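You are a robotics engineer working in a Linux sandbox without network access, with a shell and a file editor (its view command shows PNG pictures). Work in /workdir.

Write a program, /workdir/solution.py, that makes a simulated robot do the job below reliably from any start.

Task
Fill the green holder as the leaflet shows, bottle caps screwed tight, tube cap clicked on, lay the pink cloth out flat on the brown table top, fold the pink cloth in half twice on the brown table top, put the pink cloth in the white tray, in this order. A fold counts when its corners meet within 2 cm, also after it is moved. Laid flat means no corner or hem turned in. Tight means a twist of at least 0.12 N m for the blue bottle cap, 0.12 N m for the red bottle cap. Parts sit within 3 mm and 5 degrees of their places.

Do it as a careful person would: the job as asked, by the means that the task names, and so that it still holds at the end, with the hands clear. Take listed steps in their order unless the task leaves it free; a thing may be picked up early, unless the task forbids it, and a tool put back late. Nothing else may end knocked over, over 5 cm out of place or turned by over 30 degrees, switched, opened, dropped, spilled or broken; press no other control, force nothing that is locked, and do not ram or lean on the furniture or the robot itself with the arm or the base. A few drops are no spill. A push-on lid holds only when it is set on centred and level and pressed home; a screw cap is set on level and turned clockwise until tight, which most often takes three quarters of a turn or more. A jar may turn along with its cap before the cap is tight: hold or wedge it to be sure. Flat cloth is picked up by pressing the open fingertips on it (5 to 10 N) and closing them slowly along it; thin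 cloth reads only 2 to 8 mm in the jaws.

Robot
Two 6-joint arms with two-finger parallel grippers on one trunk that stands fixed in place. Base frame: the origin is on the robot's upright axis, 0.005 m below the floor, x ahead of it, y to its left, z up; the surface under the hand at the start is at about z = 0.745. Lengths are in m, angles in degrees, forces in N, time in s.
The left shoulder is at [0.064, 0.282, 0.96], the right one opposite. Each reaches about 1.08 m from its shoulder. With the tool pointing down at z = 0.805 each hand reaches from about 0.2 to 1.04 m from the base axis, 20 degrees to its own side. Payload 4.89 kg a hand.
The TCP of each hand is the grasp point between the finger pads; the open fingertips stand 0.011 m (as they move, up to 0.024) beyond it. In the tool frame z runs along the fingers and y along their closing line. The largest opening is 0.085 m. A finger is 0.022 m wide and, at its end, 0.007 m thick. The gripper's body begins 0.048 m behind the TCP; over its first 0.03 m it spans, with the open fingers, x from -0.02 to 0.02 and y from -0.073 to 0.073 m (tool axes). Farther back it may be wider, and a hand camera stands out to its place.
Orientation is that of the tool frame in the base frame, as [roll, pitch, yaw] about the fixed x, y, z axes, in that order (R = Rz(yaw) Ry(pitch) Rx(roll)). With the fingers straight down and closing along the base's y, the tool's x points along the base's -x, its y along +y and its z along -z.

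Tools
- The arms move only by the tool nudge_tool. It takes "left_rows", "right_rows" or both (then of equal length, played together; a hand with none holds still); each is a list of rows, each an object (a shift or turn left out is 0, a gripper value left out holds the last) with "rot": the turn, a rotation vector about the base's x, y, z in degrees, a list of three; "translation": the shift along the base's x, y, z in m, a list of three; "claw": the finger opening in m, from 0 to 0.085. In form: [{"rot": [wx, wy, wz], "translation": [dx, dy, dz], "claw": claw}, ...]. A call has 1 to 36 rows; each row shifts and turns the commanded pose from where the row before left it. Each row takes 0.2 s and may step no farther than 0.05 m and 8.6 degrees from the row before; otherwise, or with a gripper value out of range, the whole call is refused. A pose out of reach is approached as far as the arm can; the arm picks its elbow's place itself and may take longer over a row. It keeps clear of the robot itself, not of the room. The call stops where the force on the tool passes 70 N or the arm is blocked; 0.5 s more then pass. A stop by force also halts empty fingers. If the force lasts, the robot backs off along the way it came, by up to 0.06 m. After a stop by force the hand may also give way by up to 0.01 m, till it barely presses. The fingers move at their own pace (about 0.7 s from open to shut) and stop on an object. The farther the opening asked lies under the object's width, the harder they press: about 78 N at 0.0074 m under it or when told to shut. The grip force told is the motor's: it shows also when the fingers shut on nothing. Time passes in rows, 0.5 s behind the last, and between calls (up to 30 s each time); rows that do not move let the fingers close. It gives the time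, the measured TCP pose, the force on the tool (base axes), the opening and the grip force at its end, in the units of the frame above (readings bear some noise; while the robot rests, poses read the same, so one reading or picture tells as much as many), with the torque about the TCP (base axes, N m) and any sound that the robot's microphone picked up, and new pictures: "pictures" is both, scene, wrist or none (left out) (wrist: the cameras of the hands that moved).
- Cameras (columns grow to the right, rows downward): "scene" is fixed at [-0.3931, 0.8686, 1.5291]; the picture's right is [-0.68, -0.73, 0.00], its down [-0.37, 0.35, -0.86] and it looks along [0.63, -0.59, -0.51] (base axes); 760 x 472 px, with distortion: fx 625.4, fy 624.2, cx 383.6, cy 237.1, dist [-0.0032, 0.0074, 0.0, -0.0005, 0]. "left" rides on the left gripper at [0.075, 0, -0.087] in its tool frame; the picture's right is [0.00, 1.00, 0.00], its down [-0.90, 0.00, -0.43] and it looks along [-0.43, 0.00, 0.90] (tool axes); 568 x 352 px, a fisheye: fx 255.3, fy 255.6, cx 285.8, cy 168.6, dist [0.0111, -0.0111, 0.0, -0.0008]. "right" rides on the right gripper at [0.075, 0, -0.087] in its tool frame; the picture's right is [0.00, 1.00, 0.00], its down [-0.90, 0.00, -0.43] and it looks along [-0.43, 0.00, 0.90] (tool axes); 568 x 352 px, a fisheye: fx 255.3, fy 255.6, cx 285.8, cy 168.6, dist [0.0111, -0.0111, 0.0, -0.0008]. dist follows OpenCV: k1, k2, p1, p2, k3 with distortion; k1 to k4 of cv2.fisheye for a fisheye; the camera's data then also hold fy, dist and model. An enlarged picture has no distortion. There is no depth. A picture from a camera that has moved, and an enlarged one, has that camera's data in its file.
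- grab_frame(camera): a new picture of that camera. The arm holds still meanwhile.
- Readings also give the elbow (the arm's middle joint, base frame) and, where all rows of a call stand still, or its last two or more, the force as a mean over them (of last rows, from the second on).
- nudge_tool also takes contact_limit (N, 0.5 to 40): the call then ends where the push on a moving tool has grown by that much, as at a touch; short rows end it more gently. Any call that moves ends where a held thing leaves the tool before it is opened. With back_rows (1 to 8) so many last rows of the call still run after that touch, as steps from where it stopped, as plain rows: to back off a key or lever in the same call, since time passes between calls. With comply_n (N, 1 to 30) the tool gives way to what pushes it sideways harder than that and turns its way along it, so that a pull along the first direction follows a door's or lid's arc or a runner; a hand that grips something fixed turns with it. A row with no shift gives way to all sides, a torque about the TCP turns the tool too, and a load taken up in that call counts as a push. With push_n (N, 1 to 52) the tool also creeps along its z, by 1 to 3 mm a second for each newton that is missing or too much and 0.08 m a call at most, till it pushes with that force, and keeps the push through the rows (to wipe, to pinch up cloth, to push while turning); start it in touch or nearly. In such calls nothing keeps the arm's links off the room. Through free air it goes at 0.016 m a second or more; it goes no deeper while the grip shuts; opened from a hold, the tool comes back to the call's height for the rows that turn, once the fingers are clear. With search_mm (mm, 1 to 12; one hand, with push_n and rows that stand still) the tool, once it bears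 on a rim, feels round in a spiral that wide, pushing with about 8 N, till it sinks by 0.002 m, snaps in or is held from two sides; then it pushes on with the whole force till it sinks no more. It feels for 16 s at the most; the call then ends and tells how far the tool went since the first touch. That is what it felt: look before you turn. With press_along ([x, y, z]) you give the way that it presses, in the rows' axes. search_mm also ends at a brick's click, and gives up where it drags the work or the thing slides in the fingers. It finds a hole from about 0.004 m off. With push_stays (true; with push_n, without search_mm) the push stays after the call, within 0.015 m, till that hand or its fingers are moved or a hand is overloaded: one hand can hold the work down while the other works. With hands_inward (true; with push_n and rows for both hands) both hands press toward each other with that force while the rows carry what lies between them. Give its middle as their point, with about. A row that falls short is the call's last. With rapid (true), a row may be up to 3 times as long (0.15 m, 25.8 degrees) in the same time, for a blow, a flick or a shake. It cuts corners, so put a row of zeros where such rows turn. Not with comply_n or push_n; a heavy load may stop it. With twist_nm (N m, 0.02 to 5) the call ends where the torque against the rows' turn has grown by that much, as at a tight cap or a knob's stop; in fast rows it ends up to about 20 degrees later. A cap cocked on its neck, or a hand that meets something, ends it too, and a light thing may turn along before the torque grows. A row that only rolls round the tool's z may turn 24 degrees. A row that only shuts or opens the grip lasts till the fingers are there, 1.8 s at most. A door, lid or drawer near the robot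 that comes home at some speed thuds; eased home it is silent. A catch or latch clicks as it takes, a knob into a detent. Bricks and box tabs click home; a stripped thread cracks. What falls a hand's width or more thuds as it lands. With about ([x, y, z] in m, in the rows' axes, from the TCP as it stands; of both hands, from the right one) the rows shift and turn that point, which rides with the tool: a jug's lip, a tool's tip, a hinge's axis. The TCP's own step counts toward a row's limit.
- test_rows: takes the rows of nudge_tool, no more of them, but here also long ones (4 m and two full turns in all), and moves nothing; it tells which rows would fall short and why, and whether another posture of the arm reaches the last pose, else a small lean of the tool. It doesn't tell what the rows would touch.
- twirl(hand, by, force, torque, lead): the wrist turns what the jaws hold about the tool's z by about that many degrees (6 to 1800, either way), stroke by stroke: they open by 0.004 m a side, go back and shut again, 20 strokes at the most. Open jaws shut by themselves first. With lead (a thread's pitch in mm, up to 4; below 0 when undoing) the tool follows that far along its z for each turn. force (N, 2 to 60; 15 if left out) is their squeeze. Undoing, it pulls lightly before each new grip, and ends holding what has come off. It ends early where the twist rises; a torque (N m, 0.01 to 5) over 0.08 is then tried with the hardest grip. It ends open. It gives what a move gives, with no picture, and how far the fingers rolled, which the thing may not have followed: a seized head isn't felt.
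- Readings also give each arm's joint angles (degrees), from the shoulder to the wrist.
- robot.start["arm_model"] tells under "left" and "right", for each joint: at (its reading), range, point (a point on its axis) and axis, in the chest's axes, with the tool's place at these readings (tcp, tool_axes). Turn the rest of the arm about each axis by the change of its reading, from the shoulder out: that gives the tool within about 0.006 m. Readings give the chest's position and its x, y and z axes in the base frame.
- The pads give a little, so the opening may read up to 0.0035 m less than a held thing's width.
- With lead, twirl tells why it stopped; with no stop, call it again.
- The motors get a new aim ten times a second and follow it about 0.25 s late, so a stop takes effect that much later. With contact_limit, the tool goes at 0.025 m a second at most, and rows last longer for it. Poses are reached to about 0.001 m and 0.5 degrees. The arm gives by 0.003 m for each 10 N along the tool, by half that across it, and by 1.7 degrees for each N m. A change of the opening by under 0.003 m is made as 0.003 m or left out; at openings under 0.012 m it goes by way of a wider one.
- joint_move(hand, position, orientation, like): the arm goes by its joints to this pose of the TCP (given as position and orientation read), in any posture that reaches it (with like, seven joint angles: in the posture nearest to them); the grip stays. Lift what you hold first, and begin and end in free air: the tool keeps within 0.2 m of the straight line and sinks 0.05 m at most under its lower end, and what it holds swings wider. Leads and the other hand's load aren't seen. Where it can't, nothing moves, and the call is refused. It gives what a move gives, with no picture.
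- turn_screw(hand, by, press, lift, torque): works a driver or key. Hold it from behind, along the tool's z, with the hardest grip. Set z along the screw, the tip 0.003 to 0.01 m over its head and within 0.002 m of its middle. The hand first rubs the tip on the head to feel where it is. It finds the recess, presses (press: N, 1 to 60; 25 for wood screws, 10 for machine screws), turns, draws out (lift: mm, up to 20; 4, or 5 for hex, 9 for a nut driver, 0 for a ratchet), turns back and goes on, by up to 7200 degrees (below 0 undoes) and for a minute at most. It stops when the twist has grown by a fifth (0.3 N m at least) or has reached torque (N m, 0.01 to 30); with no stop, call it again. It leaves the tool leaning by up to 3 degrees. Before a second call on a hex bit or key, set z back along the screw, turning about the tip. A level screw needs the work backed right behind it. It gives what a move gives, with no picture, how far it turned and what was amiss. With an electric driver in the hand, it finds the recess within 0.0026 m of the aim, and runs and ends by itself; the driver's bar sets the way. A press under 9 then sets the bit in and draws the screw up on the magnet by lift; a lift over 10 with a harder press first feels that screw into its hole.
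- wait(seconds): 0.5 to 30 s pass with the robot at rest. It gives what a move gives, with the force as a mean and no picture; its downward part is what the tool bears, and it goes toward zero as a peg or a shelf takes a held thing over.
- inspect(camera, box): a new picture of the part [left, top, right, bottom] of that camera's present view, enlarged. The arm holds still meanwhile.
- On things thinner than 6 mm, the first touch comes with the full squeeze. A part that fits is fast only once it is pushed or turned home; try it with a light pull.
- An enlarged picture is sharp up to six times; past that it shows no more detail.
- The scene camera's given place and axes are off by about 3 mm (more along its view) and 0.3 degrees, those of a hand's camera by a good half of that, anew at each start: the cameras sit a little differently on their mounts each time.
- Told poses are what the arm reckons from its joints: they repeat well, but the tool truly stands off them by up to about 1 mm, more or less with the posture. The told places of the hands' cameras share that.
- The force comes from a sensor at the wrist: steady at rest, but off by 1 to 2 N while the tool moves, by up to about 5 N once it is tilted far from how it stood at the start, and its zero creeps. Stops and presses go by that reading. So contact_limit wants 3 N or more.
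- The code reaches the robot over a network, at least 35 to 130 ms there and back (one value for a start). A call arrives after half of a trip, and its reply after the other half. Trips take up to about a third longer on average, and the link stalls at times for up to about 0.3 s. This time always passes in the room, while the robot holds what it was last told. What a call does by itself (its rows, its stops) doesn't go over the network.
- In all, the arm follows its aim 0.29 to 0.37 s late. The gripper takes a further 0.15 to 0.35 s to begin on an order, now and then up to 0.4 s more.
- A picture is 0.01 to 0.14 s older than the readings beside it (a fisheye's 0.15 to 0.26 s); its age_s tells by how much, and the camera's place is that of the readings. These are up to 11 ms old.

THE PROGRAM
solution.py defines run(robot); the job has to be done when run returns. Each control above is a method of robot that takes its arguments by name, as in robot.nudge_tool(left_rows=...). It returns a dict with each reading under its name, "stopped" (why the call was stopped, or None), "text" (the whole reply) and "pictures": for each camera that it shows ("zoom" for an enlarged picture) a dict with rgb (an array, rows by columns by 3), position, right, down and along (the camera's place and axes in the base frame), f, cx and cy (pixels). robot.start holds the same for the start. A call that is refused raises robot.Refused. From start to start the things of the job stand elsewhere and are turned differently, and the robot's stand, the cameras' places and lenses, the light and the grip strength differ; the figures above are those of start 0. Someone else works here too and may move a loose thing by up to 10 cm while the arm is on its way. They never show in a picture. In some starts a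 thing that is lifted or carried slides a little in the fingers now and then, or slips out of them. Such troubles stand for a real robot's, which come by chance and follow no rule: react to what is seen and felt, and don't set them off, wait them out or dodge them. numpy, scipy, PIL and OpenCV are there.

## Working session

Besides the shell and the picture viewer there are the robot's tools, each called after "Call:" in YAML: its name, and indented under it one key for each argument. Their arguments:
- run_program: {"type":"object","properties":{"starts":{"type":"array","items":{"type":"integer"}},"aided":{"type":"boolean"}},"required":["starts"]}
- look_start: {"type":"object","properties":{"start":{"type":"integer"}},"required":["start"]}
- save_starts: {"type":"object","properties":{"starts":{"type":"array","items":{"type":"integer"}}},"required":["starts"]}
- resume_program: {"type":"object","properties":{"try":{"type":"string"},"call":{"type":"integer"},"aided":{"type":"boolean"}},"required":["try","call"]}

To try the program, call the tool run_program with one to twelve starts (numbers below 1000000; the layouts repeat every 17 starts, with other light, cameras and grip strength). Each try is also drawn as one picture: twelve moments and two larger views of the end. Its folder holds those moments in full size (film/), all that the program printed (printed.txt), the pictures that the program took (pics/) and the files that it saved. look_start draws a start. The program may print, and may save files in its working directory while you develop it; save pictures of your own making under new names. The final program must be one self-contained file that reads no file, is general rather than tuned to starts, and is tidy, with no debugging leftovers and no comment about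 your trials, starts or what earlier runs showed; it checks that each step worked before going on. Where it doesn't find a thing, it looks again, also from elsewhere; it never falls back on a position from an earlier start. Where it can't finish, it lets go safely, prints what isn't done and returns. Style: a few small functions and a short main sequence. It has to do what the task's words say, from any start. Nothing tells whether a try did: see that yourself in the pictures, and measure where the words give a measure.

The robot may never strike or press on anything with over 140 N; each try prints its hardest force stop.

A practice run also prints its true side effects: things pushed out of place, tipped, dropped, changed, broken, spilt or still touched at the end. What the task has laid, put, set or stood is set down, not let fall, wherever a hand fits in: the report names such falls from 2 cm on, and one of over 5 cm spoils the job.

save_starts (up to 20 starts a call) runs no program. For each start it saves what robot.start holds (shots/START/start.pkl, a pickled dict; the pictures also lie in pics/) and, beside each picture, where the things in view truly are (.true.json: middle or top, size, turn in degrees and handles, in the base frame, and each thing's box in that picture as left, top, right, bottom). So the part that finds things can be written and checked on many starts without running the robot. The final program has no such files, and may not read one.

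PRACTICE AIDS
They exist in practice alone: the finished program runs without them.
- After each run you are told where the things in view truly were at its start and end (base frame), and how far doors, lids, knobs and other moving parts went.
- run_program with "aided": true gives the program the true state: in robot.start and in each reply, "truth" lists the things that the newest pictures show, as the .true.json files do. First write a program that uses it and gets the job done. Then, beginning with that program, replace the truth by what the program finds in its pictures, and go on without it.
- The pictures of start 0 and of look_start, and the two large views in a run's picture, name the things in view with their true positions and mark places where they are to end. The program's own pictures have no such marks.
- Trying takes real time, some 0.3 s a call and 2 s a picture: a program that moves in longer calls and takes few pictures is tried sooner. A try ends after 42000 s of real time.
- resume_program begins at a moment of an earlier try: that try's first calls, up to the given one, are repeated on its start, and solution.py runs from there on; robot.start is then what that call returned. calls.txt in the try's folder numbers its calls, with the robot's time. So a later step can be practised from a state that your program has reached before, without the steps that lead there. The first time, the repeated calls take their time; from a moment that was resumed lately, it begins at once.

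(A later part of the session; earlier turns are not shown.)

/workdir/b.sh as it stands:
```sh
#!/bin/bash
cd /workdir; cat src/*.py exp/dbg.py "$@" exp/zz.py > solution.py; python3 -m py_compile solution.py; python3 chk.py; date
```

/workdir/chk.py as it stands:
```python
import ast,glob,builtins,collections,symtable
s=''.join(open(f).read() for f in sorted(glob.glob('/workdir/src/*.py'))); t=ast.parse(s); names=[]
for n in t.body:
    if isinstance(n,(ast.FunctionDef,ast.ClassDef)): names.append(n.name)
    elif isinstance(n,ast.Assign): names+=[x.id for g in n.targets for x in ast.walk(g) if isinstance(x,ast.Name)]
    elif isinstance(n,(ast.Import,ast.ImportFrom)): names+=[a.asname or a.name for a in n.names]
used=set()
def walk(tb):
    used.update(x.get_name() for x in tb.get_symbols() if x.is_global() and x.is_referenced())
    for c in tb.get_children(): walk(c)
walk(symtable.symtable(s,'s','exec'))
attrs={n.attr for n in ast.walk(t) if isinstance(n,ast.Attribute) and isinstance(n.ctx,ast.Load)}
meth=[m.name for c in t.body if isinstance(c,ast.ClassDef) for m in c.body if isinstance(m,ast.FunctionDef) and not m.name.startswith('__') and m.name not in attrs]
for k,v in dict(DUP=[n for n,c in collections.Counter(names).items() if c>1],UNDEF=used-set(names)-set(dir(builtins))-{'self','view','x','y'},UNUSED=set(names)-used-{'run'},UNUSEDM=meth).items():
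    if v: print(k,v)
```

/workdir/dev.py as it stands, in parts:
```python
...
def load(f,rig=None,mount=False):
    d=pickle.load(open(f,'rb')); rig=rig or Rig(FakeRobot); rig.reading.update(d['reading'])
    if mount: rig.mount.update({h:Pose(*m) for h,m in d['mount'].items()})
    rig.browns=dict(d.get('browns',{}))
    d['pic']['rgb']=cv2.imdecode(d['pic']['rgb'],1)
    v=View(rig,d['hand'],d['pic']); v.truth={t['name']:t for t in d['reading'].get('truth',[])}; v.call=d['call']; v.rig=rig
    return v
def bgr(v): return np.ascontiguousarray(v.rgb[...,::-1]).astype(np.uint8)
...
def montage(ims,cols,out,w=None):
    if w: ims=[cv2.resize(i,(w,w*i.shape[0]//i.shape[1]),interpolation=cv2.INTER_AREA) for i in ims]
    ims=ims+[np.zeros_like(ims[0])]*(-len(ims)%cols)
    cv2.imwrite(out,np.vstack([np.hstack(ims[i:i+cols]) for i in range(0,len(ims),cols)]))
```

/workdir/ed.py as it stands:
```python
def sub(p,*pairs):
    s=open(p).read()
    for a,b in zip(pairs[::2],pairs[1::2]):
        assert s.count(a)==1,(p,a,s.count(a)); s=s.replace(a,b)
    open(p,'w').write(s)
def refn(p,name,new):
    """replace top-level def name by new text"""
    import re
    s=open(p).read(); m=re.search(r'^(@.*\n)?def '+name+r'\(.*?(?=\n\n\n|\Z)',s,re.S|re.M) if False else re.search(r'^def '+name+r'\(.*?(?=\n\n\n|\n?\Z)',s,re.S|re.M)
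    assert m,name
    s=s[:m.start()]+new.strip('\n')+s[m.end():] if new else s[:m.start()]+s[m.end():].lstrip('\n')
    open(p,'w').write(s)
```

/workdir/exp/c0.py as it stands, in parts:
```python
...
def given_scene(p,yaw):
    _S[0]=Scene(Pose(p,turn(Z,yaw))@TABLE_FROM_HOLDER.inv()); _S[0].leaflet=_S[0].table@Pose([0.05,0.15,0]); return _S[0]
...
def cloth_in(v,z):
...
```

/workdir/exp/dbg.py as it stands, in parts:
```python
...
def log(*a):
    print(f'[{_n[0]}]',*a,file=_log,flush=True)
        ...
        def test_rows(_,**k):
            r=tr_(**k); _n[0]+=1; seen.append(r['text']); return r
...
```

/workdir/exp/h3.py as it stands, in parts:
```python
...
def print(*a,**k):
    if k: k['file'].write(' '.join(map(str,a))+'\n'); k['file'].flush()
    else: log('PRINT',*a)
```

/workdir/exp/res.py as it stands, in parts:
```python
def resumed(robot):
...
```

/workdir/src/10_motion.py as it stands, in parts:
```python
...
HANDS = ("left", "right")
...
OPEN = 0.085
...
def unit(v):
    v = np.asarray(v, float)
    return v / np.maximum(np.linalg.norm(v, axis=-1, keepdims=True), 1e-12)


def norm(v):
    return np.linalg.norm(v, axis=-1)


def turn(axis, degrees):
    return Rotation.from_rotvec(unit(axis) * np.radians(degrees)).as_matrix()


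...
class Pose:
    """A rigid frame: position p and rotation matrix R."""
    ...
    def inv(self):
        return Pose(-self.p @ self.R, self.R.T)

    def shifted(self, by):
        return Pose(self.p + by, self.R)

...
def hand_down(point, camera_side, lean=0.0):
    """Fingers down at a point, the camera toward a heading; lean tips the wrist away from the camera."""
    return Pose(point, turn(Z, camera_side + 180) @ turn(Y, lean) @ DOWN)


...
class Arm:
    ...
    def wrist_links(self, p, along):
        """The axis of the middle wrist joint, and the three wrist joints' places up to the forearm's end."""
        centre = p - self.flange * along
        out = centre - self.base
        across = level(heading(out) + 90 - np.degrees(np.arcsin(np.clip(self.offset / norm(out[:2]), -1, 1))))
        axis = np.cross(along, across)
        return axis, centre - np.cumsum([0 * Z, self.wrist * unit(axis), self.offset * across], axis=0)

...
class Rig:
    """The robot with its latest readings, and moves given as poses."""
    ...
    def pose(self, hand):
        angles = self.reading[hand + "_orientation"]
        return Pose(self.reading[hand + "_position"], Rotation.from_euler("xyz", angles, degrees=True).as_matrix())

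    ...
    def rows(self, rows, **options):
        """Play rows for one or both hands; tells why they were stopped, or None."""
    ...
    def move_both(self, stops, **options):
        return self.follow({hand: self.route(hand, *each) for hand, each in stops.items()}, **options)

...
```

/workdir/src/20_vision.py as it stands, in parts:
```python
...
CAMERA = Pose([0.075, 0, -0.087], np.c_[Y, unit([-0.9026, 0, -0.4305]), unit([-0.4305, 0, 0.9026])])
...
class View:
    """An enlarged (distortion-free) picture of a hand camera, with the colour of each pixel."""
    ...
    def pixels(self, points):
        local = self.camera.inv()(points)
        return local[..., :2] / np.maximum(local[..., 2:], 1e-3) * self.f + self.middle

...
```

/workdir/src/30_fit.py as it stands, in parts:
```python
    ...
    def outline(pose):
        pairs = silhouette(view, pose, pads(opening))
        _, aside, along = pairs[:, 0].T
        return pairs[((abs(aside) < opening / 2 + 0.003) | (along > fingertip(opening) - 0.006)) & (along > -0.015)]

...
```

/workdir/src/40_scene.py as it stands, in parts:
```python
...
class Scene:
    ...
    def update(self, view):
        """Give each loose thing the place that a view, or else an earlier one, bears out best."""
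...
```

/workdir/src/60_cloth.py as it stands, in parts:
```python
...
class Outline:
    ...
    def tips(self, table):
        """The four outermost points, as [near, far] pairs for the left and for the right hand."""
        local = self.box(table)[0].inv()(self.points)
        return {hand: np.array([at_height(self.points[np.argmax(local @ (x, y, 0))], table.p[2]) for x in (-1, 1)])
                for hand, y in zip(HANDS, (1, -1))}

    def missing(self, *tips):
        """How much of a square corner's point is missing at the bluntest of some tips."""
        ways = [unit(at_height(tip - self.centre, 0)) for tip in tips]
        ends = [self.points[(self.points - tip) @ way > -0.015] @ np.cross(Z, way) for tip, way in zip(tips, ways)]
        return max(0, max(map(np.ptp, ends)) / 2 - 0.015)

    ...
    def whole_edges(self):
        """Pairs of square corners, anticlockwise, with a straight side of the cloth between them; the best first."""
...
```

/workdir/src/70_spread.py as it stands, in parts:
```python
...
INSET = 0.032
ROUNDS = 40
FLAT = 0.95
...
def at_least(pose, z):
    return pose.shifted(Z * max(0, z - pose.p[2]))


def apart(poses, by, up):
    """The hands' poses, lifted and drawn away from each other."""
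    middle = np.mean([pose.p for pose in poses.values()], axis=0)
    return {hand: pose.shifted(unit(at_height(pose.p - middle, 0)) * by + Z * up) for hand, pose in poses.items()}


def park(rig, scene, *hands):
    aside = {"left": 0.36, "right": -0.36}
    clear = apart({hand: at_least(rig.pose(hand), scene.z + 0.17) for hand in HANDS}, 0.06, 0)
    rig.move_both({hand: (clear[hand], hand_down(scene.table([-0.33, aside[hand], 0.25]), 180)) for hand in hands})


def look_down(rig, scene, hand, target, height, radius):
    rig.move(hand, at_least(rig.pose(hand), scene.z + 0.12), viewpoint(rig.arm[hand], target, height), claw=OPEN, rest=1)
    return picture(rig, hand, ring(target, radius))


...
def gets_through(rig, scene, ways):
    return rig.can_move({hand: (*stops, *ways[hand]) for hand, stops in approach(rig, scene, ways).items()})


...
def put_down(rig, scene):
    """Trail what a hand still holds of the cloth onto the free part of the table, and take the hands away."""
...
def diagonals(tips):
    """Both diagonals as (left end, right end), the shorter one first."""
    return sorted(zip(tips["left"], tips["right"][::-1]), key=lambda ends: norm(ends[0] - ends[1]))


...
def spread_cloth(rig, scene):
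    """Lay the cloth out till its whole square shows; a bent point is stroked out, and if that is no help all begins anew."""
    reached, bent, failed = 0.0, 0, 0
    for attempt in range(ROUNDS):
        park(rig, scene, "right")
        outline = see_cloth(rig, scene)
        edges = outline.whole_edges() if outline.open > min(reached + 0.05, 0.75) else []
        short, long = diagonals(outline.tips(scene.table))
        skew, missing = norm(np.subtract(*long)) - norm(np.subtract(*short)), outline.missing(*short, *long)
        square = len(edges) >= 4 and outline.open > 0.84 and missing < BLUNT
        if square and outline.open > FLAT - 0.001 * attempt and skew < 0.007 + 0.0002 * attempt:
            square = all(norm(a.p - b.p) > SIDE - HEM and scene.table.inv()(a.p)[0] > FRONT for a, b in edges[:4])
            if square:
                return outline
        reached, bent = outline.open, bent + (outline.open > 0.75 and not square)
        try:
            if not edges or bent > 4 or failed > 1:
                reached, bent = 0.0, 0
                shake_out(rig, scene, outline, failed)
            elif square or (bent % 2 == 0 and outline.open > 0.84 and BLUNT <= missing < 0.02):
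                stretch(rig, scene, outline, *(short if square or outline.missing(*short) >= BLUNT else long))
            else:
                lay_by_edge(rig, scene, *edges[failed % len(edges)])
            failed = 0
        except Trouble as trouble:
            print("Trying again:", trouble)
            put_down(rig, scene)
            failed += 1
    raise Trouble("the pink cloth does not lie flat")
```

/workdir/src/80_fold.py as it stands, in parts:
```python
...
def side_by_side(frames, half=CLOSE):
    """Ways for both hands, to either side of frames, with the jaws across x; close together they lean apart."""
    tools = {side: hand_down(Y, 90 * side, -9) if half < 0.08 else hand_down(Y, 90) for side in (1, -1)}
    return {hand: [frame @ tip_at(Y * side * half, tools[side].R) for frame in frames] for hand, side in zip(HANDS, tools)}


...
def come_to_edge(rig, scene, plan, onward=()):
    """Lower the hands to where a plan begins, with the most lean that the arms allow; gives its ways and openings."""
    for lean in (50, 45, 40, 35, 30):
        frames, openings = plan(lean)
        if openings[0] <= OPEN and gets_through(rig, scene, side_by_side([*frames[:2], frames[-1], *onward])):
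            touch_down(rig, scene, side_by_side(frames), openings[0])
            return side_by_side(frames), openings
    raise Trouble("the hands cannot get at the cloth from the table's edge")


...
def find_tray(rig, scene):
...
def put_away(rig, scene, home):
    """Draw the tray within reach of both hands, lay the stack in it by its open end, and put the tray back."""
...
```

```bash
cd /workdir && cut -c1-420 runs/110_start189/log.txt | grep -v -E "^(chest|left_wrist|right_wrist_t|left_grip|right_grip)" | head -60
```

```text
[0] START time: 943.0
left_position: [0.4587, 0.0304, 0.7361]
left_orientation: [129.7, 5.8, 82.1]
left_joint angles: [39.1, 54.4, 0.0, 129.3, 231.2, 110.1, -64.9]
left_elbow: [0.3242, 0.197, 1.2069]
right_position: [0.4599, -0.0874, 0.7273]
right_orientation: [-129.0, 6.0, -83.8]
right_wrist_force: [5.3, -1.1, 5.1]
right_joint angles: [32.6, 57.9, 0.0, 134.6, 241.7, 106.6, -68.4]
right_elbow: [0.3602, -0.2203, 1.1861]
right hand out of reach, approached as far as the arm can: row 1 (row 1: the arm would meet the robot's body; short by 0.011 m and 0.0 degrees)
left joints allow a turn about the tool's z of: [110.0, -240.0]
right joints allow a turn about the tool's z of: [240.0, 0.0]
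[1]     t=945.1 w=1718 nudge  l:[0.459, 0.0444, 0.777] [129.7, 5.9, 82.1] F[-0.4, 1.4, -1.4] T[-0.15, -0.12, -0.23] w0.0753 g0.0 r:[0.4597, -0.0874, 0.7274] [-129.0, 6.0, -83.8] F[4.9, -1.4, 4.6] T[0.12, 0.26, 0.33] w0.0759 g2.9 ["right hand out of reach, approached as far as the arm can: row 1 (row 1: the arm would meet the robot's body; short by 0.045 m and 0.0 degrees)"]
[1] time: 945.1
left_position: [0.459, 0.0444, 0.777]
left_orientation: [129.7, 5.9, 82.1]
left_joint angles: [37.4, 47.2, 0.0, 133.3, 228.3, 108.8, -66.1]
left_elbow: [0.3039, 0.2248, 1.249]
right_position: [0.4597, -0.0874, 0.7274]
right_orientation: [-129.0, 6.0, -83.8]
right_wrist_force: [4.9, -1.4, 4.6]
right_joint angles: [32.6, 57.9, 0.0, 134.6, 241.7, 106.6, -68.4]
right_elbow: [0.3602, -0.2203, 1.1861]
right hand out of reach, approached as far as the arm can: row 1 (row 1: the arm would meet the robot's body; short by 0.045 m and 0.0 degrees)
left joints allow a turn about the tool's z of: [110.0, -240.0]
right joints allow a turn about the tool's z of: [240.0, 0.0]
[2]     t=946.1 w=1724 nudge  l:[0.4589, 0.0575, 0.8079] [129.8, 5.9, 82.1] F[-0.4, 2.3, -1.7] T[-0.26, -0.15, -0.34] w0.0753 g0.0 r:[0.4597, -0.0874, 0.7274] [-129.0, 6.0, -83.8] F[4.9, -1.3, 5.0] T[0.11, 0.27, 0.34] w0.0759 g2.6 ["right hand out of reach, approached as far as the arm can: row 1 (row 1: the arm would meet the robot's body; short by 0.045 m and 0.0 degrees)"]
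[2] time: 946.1
left_position: [0.4589, 0.0575, 0.8079]
left_orientation: [129.8, 5.9, 82.1]
left_joint angles: [35.8, 41.3, 0.0, 136.3, 225.7, 107.5, -67.3]
left_elbow: [0.284, 0.25, 1.279]
right_position: [0.4597, -0.0874, 0.7274]
right_orientation: [-129.0, 6.0, -83.8]
right_wrist_force: [4.9, -1.3, 5.0]
right_joint angles: [32.6, 57.9, 0.0, 134.6, 241.8, 106.6, -68.4]
right_elbow: [0.3602, -0.2203, 1.1861]
right hand out of reach, approached as far as the arm can: row 1 (row 1: the arm would meet the robot's body; short by 0.045 m and 0.0 degrees)
left joints allow a turn about the tool's z of: [100.0, -240.0]
right joints allow a turn about the tool's z of: [240.0, 0.0]
[3]     t=947.1 w=1728 nudge  r:[0.4598, -0.0875, 0.7274] [-129.0, 6.0, -83.8] F[4.8, -0.9, 5.0] T[0.1, 0.24, 0.33] w0.0759 g2.7 ["right hand out of reach, approached as far as the arm can: row 1 (row 1: the arm would meet the robot's body; short by 0.044 m and 0.0 degrees)"]
[3] time: 947.1
left_position: [0.459, 0.0573, 0.808]
left_orientation: [129.7, 5.9, 82.1]
left_joint angles: [35.8, 41.3, 0.0, 136.2, 225.7, 107.6, -67.2]
left_elbow: [0.284, 0.25, 1.279]
right_position: [0.4598, -0.0875, 0.7274]
right_orientation: [-129.0, 6.0, -83.8]
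right_wrist_force: [4.8, -0.9, 5.0]
right_joint angles: [32.6, 57.9, 0.0, 134.6, 241.7, 106.6, -68.4]
right_elbow: [0.3602, -0.2203, 1.1861]
right hand out of reach, approached as far as the arm can: row 1 (row 1: the arm would meet the robot's body; short by 0.044 m and 0.0 degrees)
right joints allow a turn about the tool's z of: [240.0, 0.0]
```

```bash
cd /workdir; cat > exp/n1.py <<'EOF'
def run(robot):
    rig=resumed(robot); scene=given_scene([0.833,-0.053,0.745],-1.0); rig.arm['right'].table=scene.table
    for t,r in [((0,0,.01),0),((0,0,.04),0),((.005,0,.01),0),((.01,0,.01),0),((.01,0,.04),0),((0,-.01,.01),0),((0,0,.01),2),((0,0,.01),5),((0,0,.04),5),((0,0,0),5),((-.01,0,.01),5)]:
        log(t,r,robot.test_rows(right_rows=[{'translation':list(t),'rot':[0,r,0]}]*3)['text'][:260].replace('\n',' '))
    log(rig.arm['right'].wrist_links(rig.pose('right').p,rig.pose('right').R[:,2])[1])
EOF
./b.sh exp/k0.py exp/c0.py exp/res.py exp/n1.py
```

```text
UNDEF {'corners', 'z'}
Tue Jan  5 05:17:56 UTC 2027
```

Call:
resume_program:
  try: "109_start189"
  call: 341

```text
start 189: the program ran to its end; ended at 945 s after 12 calls; force stops 0; side effects: wk cloth is still touched; picture: runs/111_start189/film.png
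truly, at the start (base frame, m): cleaner dropper bottle middle [0.646, 0.298, 0.785], turned -1.0 degrees; anti-static dropper bottle middle [0.573, 0.154, 0.785], turned 64.0 degrees; yellow dusting brush middle [0.688, 0.41, 0.752], turned 119.0 degrees; purple swab tube middle [0.538, 0.099, 0.781], turned 175.0 degrees; orange dust blower middle [0.638, 0.01, 0.791], turned -38.0 degrees; teal polishing block middle [0.564, 0.403, 0.771], turned -147.0 degrees; blue bottle cap middle [0.677, 0.086, 0.756], turned 100.0 degrees; red bottle cap middle [0.624, 0.195, 0.756], turned -74.0 degrees; white tube cap middle [0.635, 0.504, 0.753], turned 64.0 degrees; pink cloth middle [0.694, -0.066, 0.762], its own corners [[0.692, 0.002, 0.746], [0.77, -0.064, 0.747], [0.789, -0.159, 0.746], [0.614, -0.071, 0.746]], 33% lying open; brown table top top [0.833, -0.053, 0.745], turned -91.0 degrees; tray top [0.676, -0.379, 0.749], turned -91.0 degrees; white tray middle [0.676, -0.379, 0.755], turned -91.0 degrees
truly, at the end (base frame, m): cleaner dropper bottle middle [0.781, 0.362, 0.789], turned 87.0 degrees; anti-static dropper bottle middle [0.78, 0.315, 0.789], turned 86.0 degrees; yellow dusting brush middle [0.78, 0.281, 0.806], turned 56.0 degrees; purple swab tube middle [0.779, 0.252, 0.785], turned 115.0 degrees; orange dust blower middle [0.778, 0.21, 0.795], turned -81.0 degrees; teal polishing block middle [0.777, 0.163, 0.775], turned -91.0 degrees; blue bottle cap middle [0.781, 0.362, 0.823], turned -151.0 degrees; red bottle cap middle [0.78, 0.315, 0.823], turned 25.0 degrees; white tube cap middle [0.779, 0.252, 0.819], turned -38.0 degrees; pink cloth middle [0.542, -0.028, 0.748], its own corners [[0.473, 0.041, 0.748], [0.477, 0.047, 0.747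], [0.469, 0.043, 0.751], [0.472, 0.039, 0.748]], 27% lying open; brown table top top [0.833, -0.053, 0.745], turned -91.0 degrees; tray top [0.676, -0.379, 0.749], turned -91.0 degrees; white tray middle [0.676, -0.379, 0.755], turned -91.0 degrees
```

```bash
cd /workdir; cut -c1-320 runs/111_start189/log.txt
```

```text
[0] (0, 0, 0.01) 0 right hand would fall short: row 1, 2, 3 (row 1: the arm would meet the robot's body; short by 0.009 m and 0.0 degrees; another posture of the arm reaches the last pose)
[0] (0, 0, 0.04) 0 right hand would fall short: row 1, 2, 3 (row 1: the arm would meet the robot's body; short by 0.039 m and 0.0 degrees; another posture of the arm reaches the last pose)
[0] (0.005, 0, 0.01) 0 every row is in reach
[0] (0.01, 0, 0.01) 0 every row is in reach
[0] (0.01, 0, 0.04) 0 every row is in reach
[0] (0, -0.01, 0.01) 0 right hand would fall short: row 1, 2, 3 (row 1: the arm would meet the robot's body; short by 0.014 m and 0.0 degrees; another posture of the arm reaches the last pose)
[0] (0, 0, 0.01) 2 every row is in reach
[0] (0, 0, 0.01) 5 every row is in reach
[0] (0, 0, 0.04) 5 every row is in reach
[0] (0, 0, 0) 5 every row is in reach
[0] (-0.01, 0, 0.01) 5 right hand would fall short: row 1, 2, 3 (row 1: the arm would meet the robot's body; short by 0.014 m and 5.0 degrees; another posture of the arm reaches the last pose)
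[0] [[ 0.2746 -0.1236  0.8789]
 [ 0.2196 -0.1588  0.8032]
 [ 0.2918 -0.2716  0.8032]]
```

View /workdir/runs/109_start191/film.png

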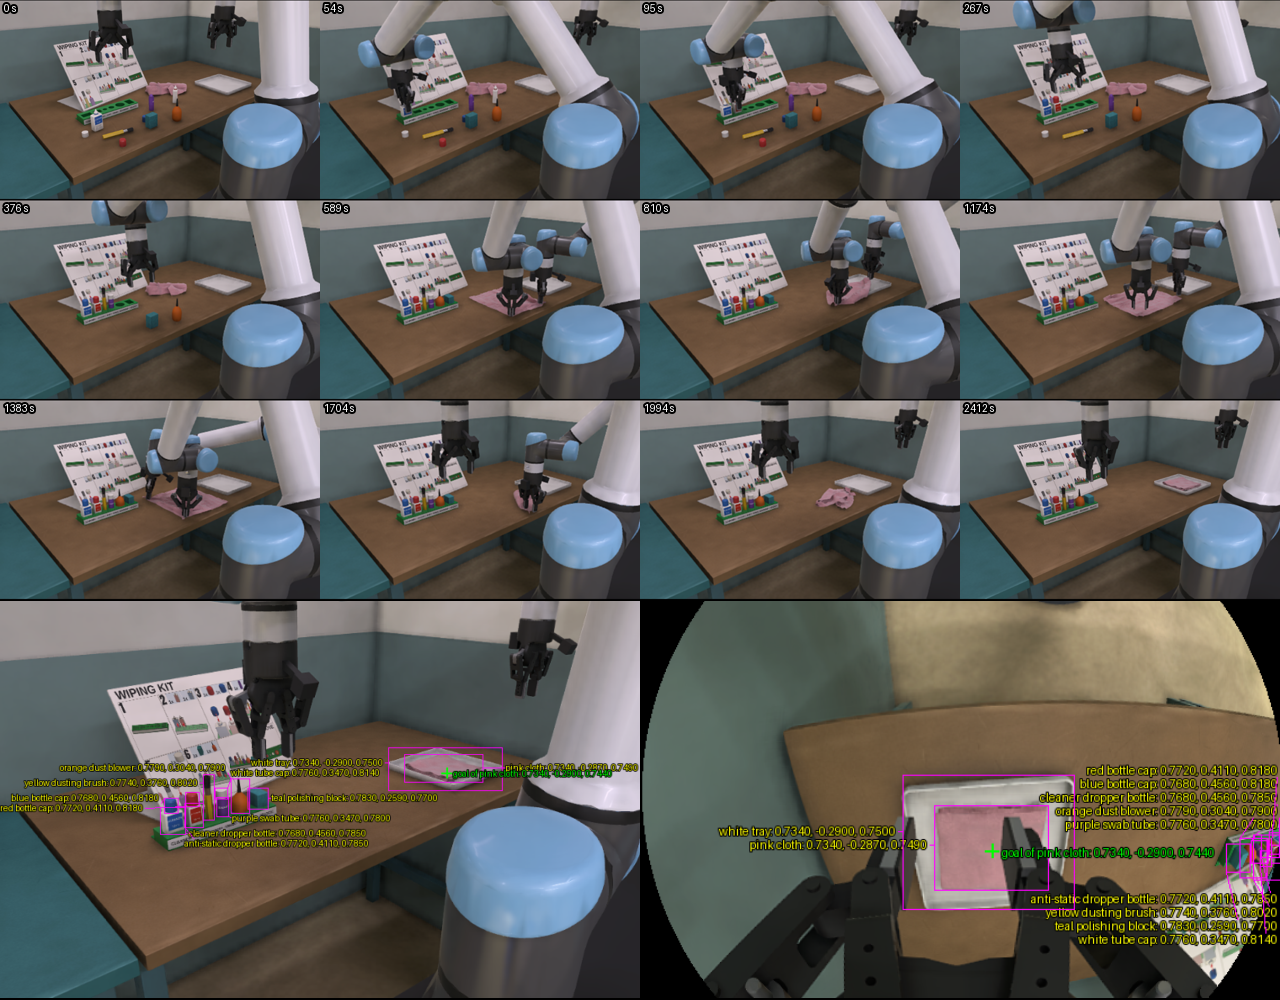

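```bash
cd /workdir && python3 - <<'EOF'
from ed import *
refn('src/70_spread.py','park','''def park(rig, scene, *hands):
    """Take hands up and aside; where a wrist would meet the trunk on the way, they are tipped forward first."""
    aside = {"left": 0.36, "right": -0.36}
    for _ in range(3):
        clear = apart({hand: at_least(rig.pose(hand), scene.z + 0.17) for hand in HANDS}, 0.06, 0)
        stops = {hand: (clear[hand], hand_down(scene.table([-0.33, aside[hand], 0.25]), 180)) for hand in hands}
        if rig.move_both(stops) != "out of reach":
            return
        rig.rows({hand: [{"translation": [0, 0, 0.008], "rot": [0, 4, 0]}] * 3 for hand in hands})
''')
sub('src/80_fold.py','''        if openings[0] <= OPEN and gets_through(rig, scene, side_by_side([*frames[:2], frames[-1], *onward])):
''','''        away = onward or [frames[-1].shifted(scene.table.R @ (-0.025, 0, up)) for up in (0.02, 0.11)]
        if openings[0] <= OPEN and gets_through(rig, scene, side_by_side([*frames[:2], frames[-1], *away])):
''')
EOF
python3 - <<'EOF'
import glob,cv2,numpy as np
fs=sorted(glob.glob('runs/109_start191/pics/*_zoom.png')); fs=[f for f in fs if int(f.split('/')[-1].split('_')[0])>175]; print(len(fs))
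ims=[]
for f in fs[:80]:
    im=cv2.resize(cv2.imread(f),(180,180),interpolation=cv2.INTER_AREA); cv2.putText(im,f.split('/')[-1][:3],(2,14),0,.5,(0,255,255),1); ims.append(im)
ims+=[ims[0]*0]*(-len(ims)%10)
cv2.imwrite('m.png',np.vstack([np.hstack(ims[i:i+10]) for i in range(0,len(ims),10)]))
EOF
```

```text
68
```

View /workdir/m.png

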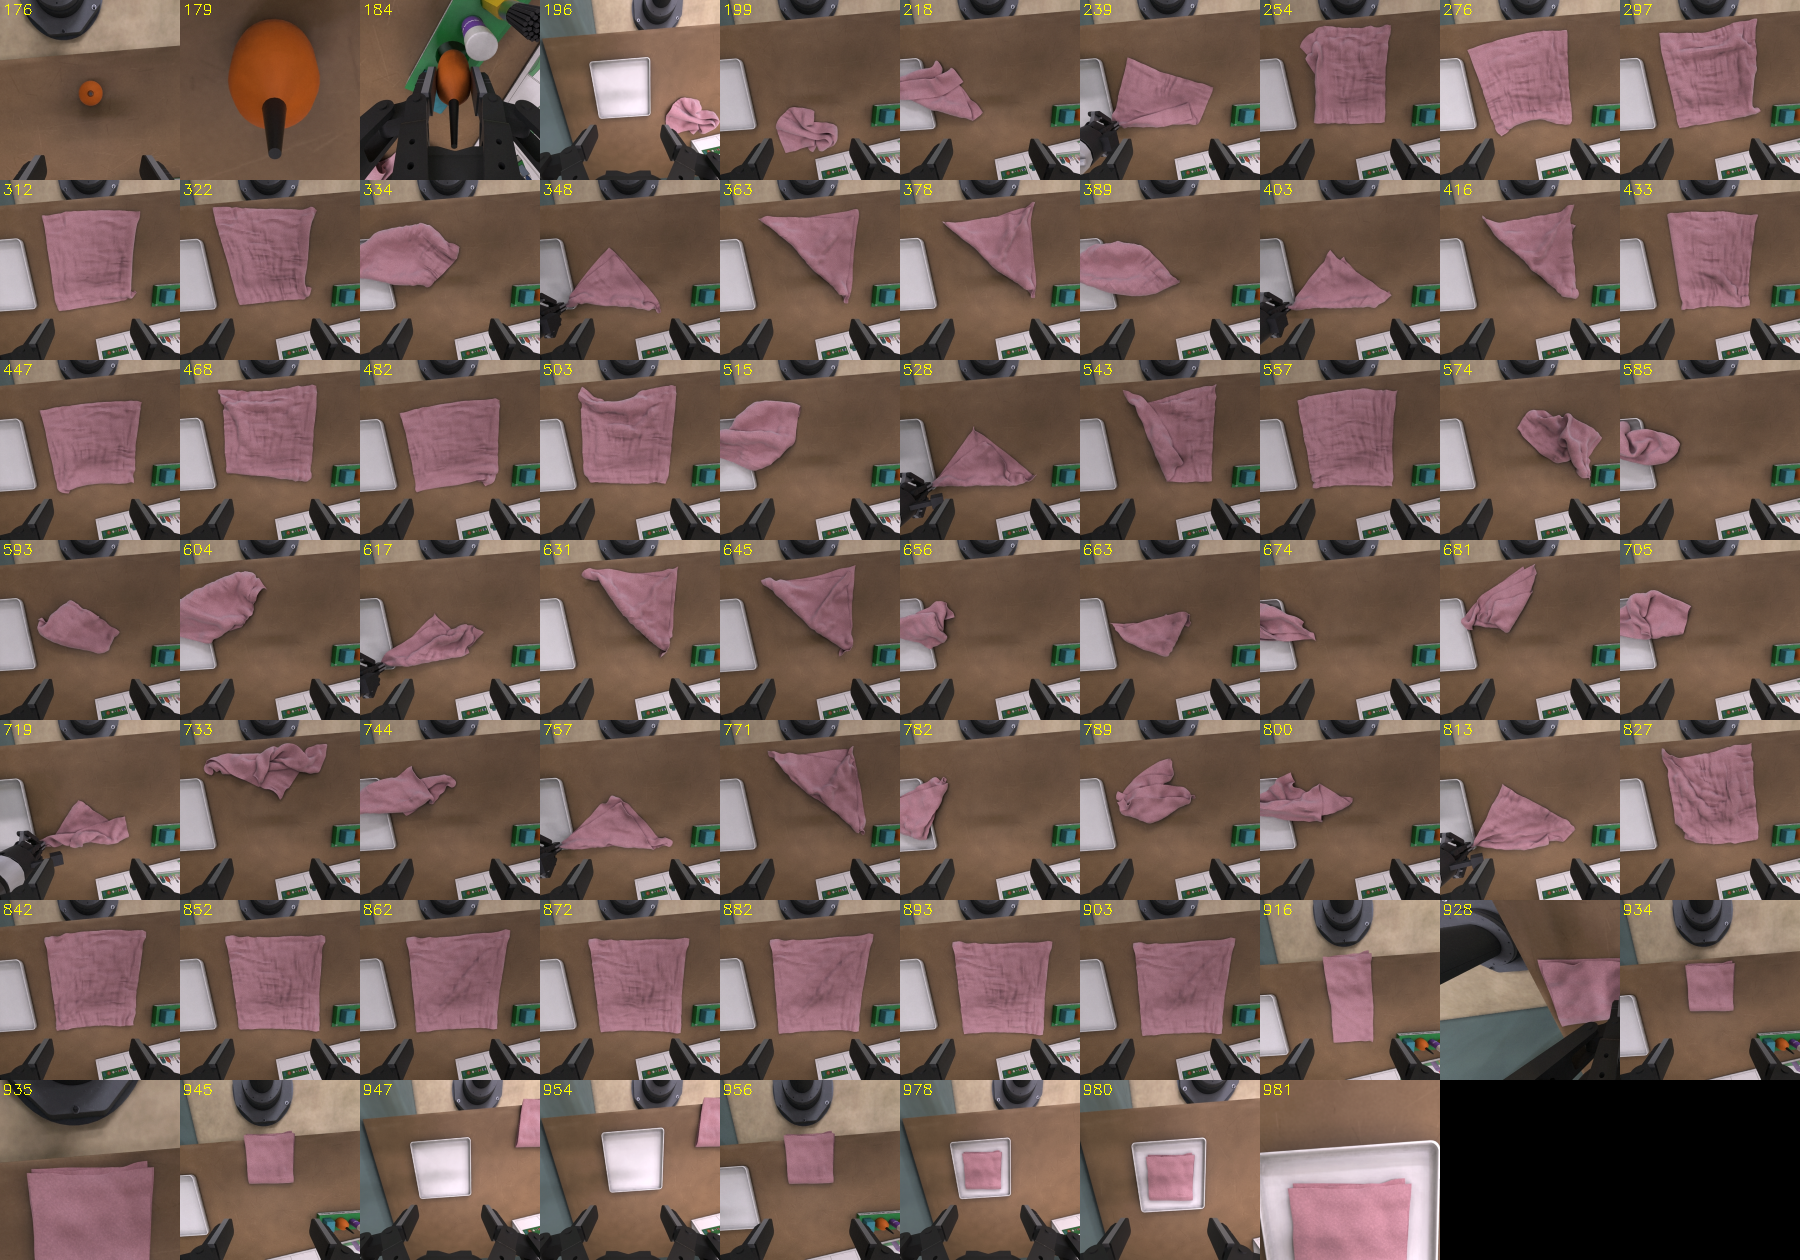

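```bash
cd /workdir && cat > uz.py <<'EOF'
# outlines + corner crops from an unaided run's pics: uz.py RUN x,y,z,yaw ids
from dev import *
import json
run=sys.argv[1]; *p,yaw=map(float,sys.argv[2].split(',')); T=Pose(p,turn(Z,yaw)); rig=Rig(FakeRobot)
def uview(run,k,hand='left'):
    d=json.load(open(f'runs/{run}/pics/{k:03d}_zoom.json')); d['rgb']=cv2.imread(f'runs/{run}/pics/{k:03d}_zoom.png')[...,::-1]
    tool=Pose(d['position'],Rotation.from_matrix(np.c_[d['right'],d['down'],d['along']]).as_matrix())@CAMERA.inv()
    rig.reading.update({hand+'_position':tool.p,hand+'_orientation':Rotation.from_matrix(tool.R).as_euler('xyz',degrees=True)})
    return View(rig,hand,d)
ims=[]
for k in map(int,sys.argv[3].split(',')):
    v=uview(run,k); o=cloth_in(v,T.p[2]); tips=o.tips(T); s,l=diagonals(tips)
    print(k,'open %.3f'%o.open,'edges',[round(float(norm(a.p-b.p))*1000) for a,b in o.whole_edges()],'skew %.0f'%(1000*(norm(np.subtract(*l))-norm(np.subtract(*s)))),'missing',[round(1000*o.missing(t)) for t in (*tips['left'],*tips['right'])])
    im=cv2.copyMakeBorder(bgr(v),80,80,80,80,0)
    for t in (*tips['left'],*tips['right']):
        u=v.pixels(t+unit(o.centre-t)*.02).astype(int)+80; c=cv2.resize(im[u[1]-55:u[1]+55,u[0]-55:u[0]+55],(200,200),interpolation=cv2.INTER_CUBIC); cv2.putText(c,str(k),(2,14),0,.5,(0,255,255),1); ims.append(c)
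montage(ims,8,'m.png')
EOF
python3 uz.py 109_start191 0.858,0.049,0.7395,4 276,297,312,322,433,447,468,482,557,842,852,862,893,903
```

```text
276 open 0.859 edges [297, 287, 291] skew 12 missing [3, 5, 1, 5]
297 open 0.854 edges [291, 278] skew 9 missing [0, 0, 2, 4]
312 open 0.854 edges [285, 297, 288] skew 20 missing [0, 8, 0, 5]
322 open 0.814 edges [298, 296] skew 20 missing [0, 12, 1, 5]
433 open 0.786 edges [295, 276, 263] skew 3 missing [0, 4, 2, 0]
447 open 0.806 edges [301] skew 6 missing [2, 0, 0, 11]
468 open 0.815 edges [303, 280, 272] skew 16 missing [4, 6, 0, 1]
482 open 0.826 edges [298] skew 18 missing [5, 18, 0, 0]
557 open 0.898 edges [286, 286, 285, 269] skew 2 missing [1, 1, 7, 0]
842 open 0.900 edges [291, 287, 281, 279] skew 21 missing [2, 2, 3, 0]
852 open 0.906 edges [290, 285, 293, 290] skew 30 missing [2, 1, 2, 3]
862 open 0.933 edges [295, 296, 302, 302] skew 21 missing [0, 1, 3, 1]
893 open 0.920 edges [292, 297, 300, 292] skew 19 missing [1, 2, 2, 1]
903 open 0.936 edges [302, 296, 302, 292] skew 12 missing [1, 2, 2, 2]
```

View /workdir/m.png

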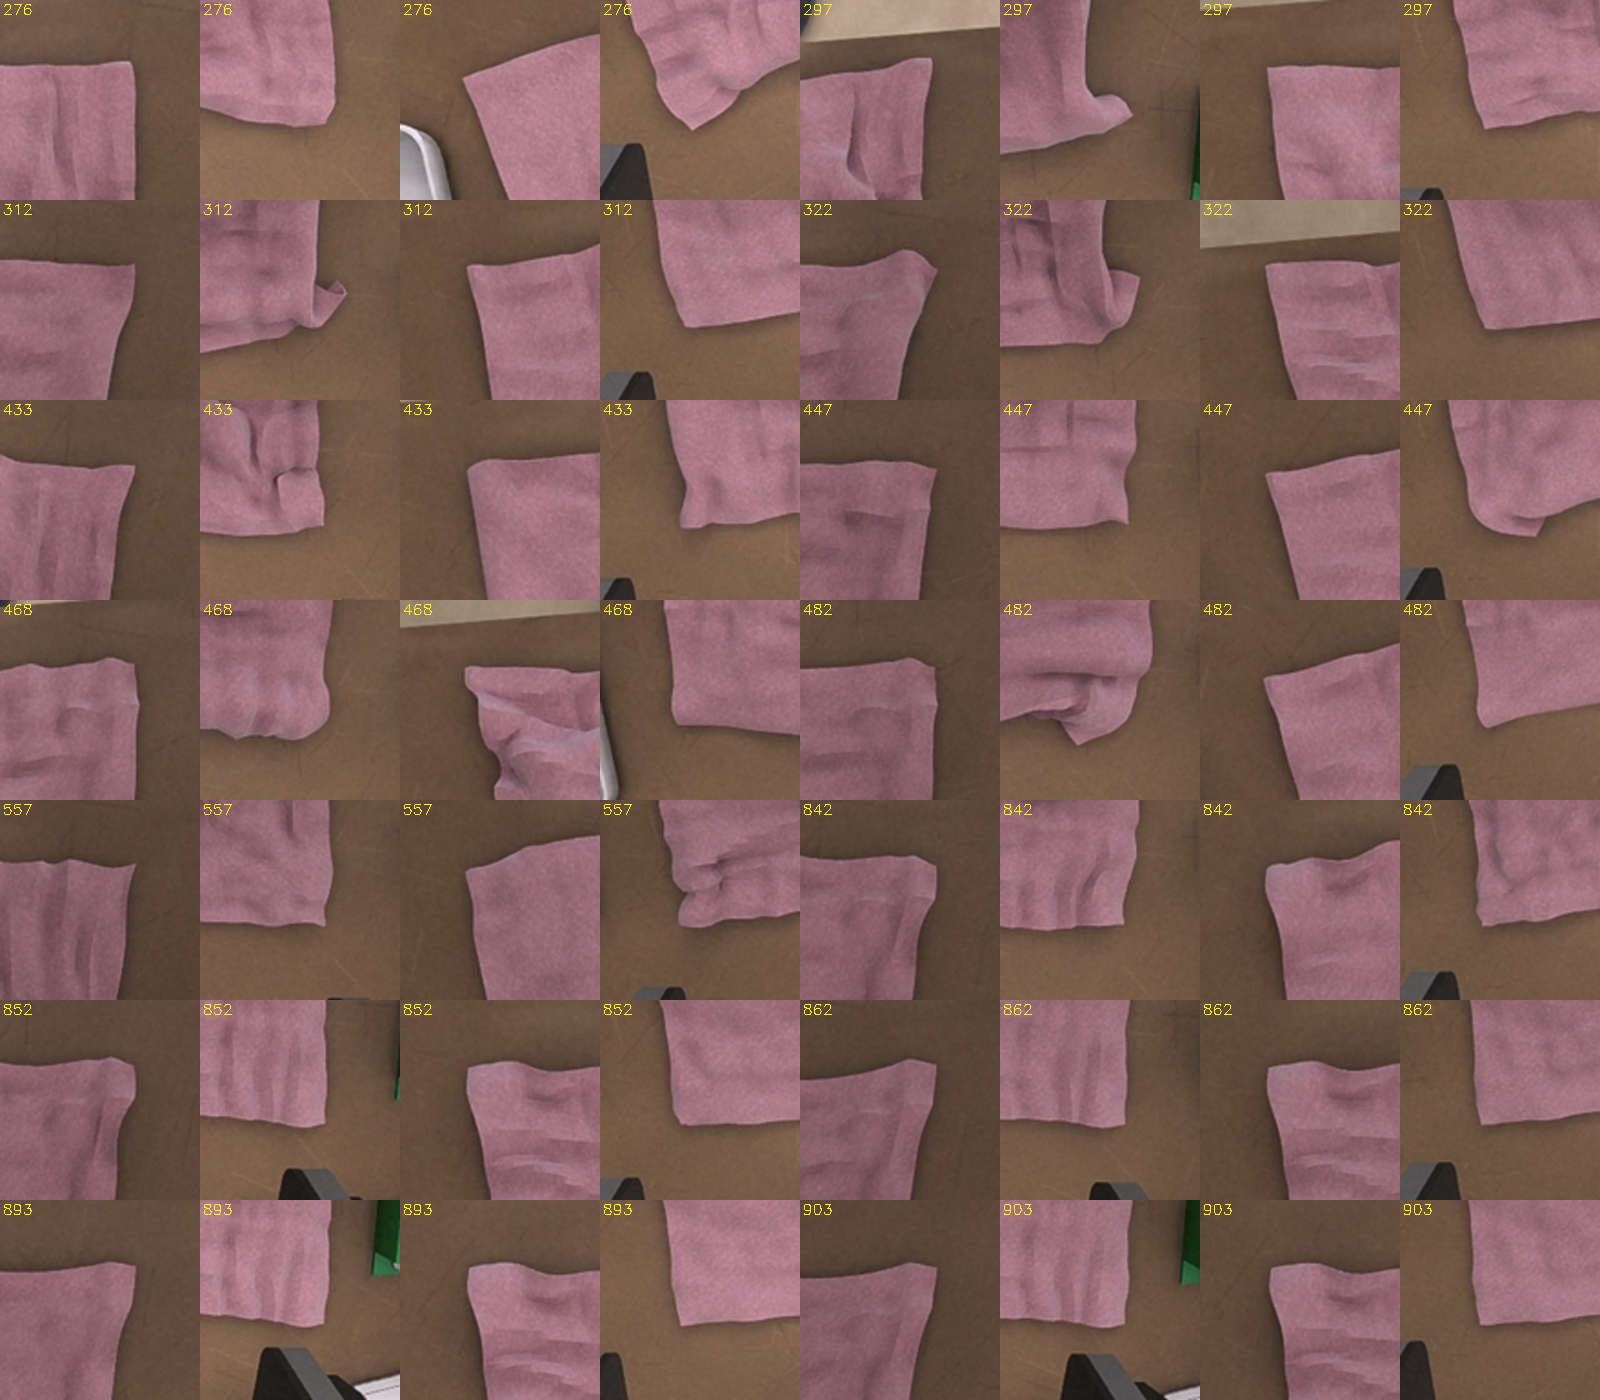

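```bash
cd /workdir && grep -n "ROUNDS\|attempt" src/70_spread.py; python3 - <<'EOF'
from ed import *
if 'ROUNDS = 40' in open('src/70_spread.py').read():
    sub('src/70_spread.py','ROUNDS = 40','ROUNDS = 70','''        if square and outline.open > FLAT - 0.001 * attempt and skew < 0.007 + 0.0002 * attempt:
''','''        leeway = min(attempt / 30, 1)
        if square and outline.open > FLAT - 0.025 * leeway and skew < 0.007 + 0.006 * leeway:
''')
EOF
grep -n "ROUNDS\|leeway" src/70_spread.py; grep -n "out of reach" src/70_spread.py; grep -n "away = " src/80_fold.py
cat > exp/n1.py <<'EOF'
def run(robot):
    rig=resumed(robot); scene=given_scene([0.833,-0.053,0.7445],-1.0); rig.arm['right'].table=scene.table; rig.strength=70
    park(rig,scene,*HANDS)
    put_away(rig,scene,find_tray(rig,scene)); put_down(rig,scene)
EOF
./b.sh exp/k0.py exp/c0.py exp/res.py exp/n1.py
```

```text
10:ROUNDS = 40
272:    for attempt in range(ROUNDS):
279:        if square and outline.open > FLAT - 0.001 * attempt and skew < 0.007 + 0.0002 * attempt:
10:ROUNDS = 70
272:    for attempt in range(ROUNDS):
279:        leeway = min(attempt / 30, 1)
280:        if square and outline.open > FLAT - 0.025 * leeway and skew < 0.007 + 0.006 * leeway:
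37:        if rig.move_both(stops) != "out of reach":
87:        away = onward or [frames[-1].shifted(scene.table.R @ (-0.025, 0, up)) for up in (0.02, 0.11)]
UNDEF {'z', 'corners'}
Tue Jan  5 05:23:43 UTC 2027
```

Call:
resume_program:
  try: "109_start189"
  call: 341

```text
start 189: the program ran to its end; ended at 1030 s after 47 calls; force stops 0; side effects: none; picture: runs/112_start189/film.png
truly, at the start (base frame, m): cleaner dropper bottle middle [0.646, 0.298, 0.785], turned -1.0 degrees; anti-static dropper bottle middle [0.573, 0.154, 0.785], turned 64.0 degrees; yellow dusting brush middle [0.688, 0.41, 0.752], turned 119.0 degrees; purple swab tube middle [0.538, 0.099, 0.781], turned 175.0 degrees; orange dust blower middle [0.638, 0.01, 0.791], turned -38.0 degrees; teal polishing block middle [0.564, 0.403, 0.771], turned -147.0 degrees; blue bottle cap middle [0.677, 0.086, 0.756], turned 100.0 degrees; red bottle cap middle [0.624, 0.195, 0.756], turned -74.0 degrees; white tube cap middle [0.635, 0.504, 0.753], turned 64.0 degrees; pink cloth middle [0.694, -0.066, 0.762], its own corners [[0.692, 0.002, 0.746], [0.77, -0.064, 0.747], [0.789, -0.159, 0.746], [0.614, -0.071, 0.746]], 33% lying open; brown table top top [0.833, -0.053, 0.745], turned -91.0 degrees; tray top [0.676, -0.379, 0.749], turned -91.0 degrees; white tray middle [0.676, -0.379, 0.755], turned -91.0 degrees
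truly, at the end (base frame, m): cleaner dropper bottle middle [0.781, 0.362, 0.789], turned 87.0 degrees; anti-static dropper bottle middle [0.78, 0.315, 0.789], turned 86.0 degrees; yellow dusting brush middle [0.78, 0.281, 0.806], turned 56.0 degrees; purple swab tube middle [0.779, 0.252, 0.785], turned 115.0 degrees; orange dust blower middle [0.778, 0.21, 0.795], turned -81.0 degrees; teal polishing block middle [0.777, 0.163, 0.775], turned -91.0 degrees; blue bottle cap middle [0.781, 0.362, 0.823], turned -151.0 degrees; red bottle cap middle [0.78, 0.315, 0.823], turned 25.0 degrees; white tube cap middle [0.779, 0.252, 0.819], turned -38.0 degrees; pink cloth middle [0.682, -0.366, 0.752], its own corners [[0.61, -0.3, 0.752], [0.615, -0.293, 0.751], [0.608, -0.297, 0.756], [0.61, -0.301, 0.753]], 26% lying open; brown table top top [0.833, -0.053, 0.745], turned -91.0 degrees; tray top [0.679, -0.377, 0.749], turned -91.0 degrees; white tray middle [0.679, -0.377, 0.755], turned -91.0 degrees
```

```bash
cd /workdir; d=$(ls -d runs/*_start189 | tail -1); echo $d; cut -c1-420 $d/log.txt | head -5; grep -E "CRASH|NOGO|out of reach|leant" $d/log.txt | cut -c1-200
```

```text
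runs/112_start189
[1]     t=945.1 w=13 nudge  l:[0.4591, 0.0444, 0.7769] [129.8, 5.9, 82.1] F[-0.5, 1.7, -2.1] T[-0.21, -0.21, -0.27] w0.0753 g0.0 r:[0.4597, -0.0874, 0.7274] [-129.0, 6.0, -83.8] F[5.0, -0.9, 4.4] T[0.09, 0.23, 0.31] w0.0759 g2.9 ["right hand out of reach, approached as far as the arm can: row 1 (row 1: the arm would meet the robot's body; short by 0.045 m and 0.0 degrees)"]
[2]     t=946.5 w=16 nudge  l:[0.4588, 0.0445, 0.8003] [141.7, 7.3, 83.5] F[-0.2, 1.6, -1.3] T[-0.2, -0.06, -0.19] w0.0748 g0.0 r:[0.4591, -0.0872, 0.7497] [-141.4, 7.1, -85.3] F[2.1, -1.3, -0.5] T[0.15, 0.19, 0.24] w0.0756 g0.1 
[3]     t=950.7 w=19 nudge  l:[0.5093, 0.3119, 0.9949] [-179.8, 0.1, -179.8] F[-0.5, -0.7, 0.3] T[0.08, -0.06, -0.02] w0.0753 g0.0 r:[0.4968, -0.4071, 0.9946] [179.9, 0.1, -179.9] F[0.2, -0.3, -0.4] T[0.04, 0.04, 0.02] w0.0756 g0.0 
[4]     t=952.8 w=20 nudge  r:[0.7194, -0.35, 1.0273] [-179.8, -8.6, 179.8] F[-0.1, -0.9, 0.9] T[0.13, -0.04, -0.01] w0.0853 g0.1 
[6]     t=954.1 w=21 nudge  r:[0.7194, -0.35, 1.0272] [-179.8, -8.6, 179.8] F[-0.1, -0.8, 1.0] T[0.11, -0.03, 0.0] w0.0853 g0.0 
[1]     t=945.1 w=13 nudge  l:[0.4591, 0.0444, 0.7769] [129.8, 5.9, 82.1] F[-0.5, 1.7, -2.1] T[-0.21, -0.21, -0.27] w0.0753 g0.0 r:[0.4597, -0.0874, 0.7274] [-129.0, 6.0, -83.8] F[5.0, -0.9, 4.4] T[0.
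[17] NOGO right hand would fall short: row 10 (row 10: the arm would meet the robot's body; short by 0.011 m and 0.0 degrees; another posture of the arm reaches the last pose)
```

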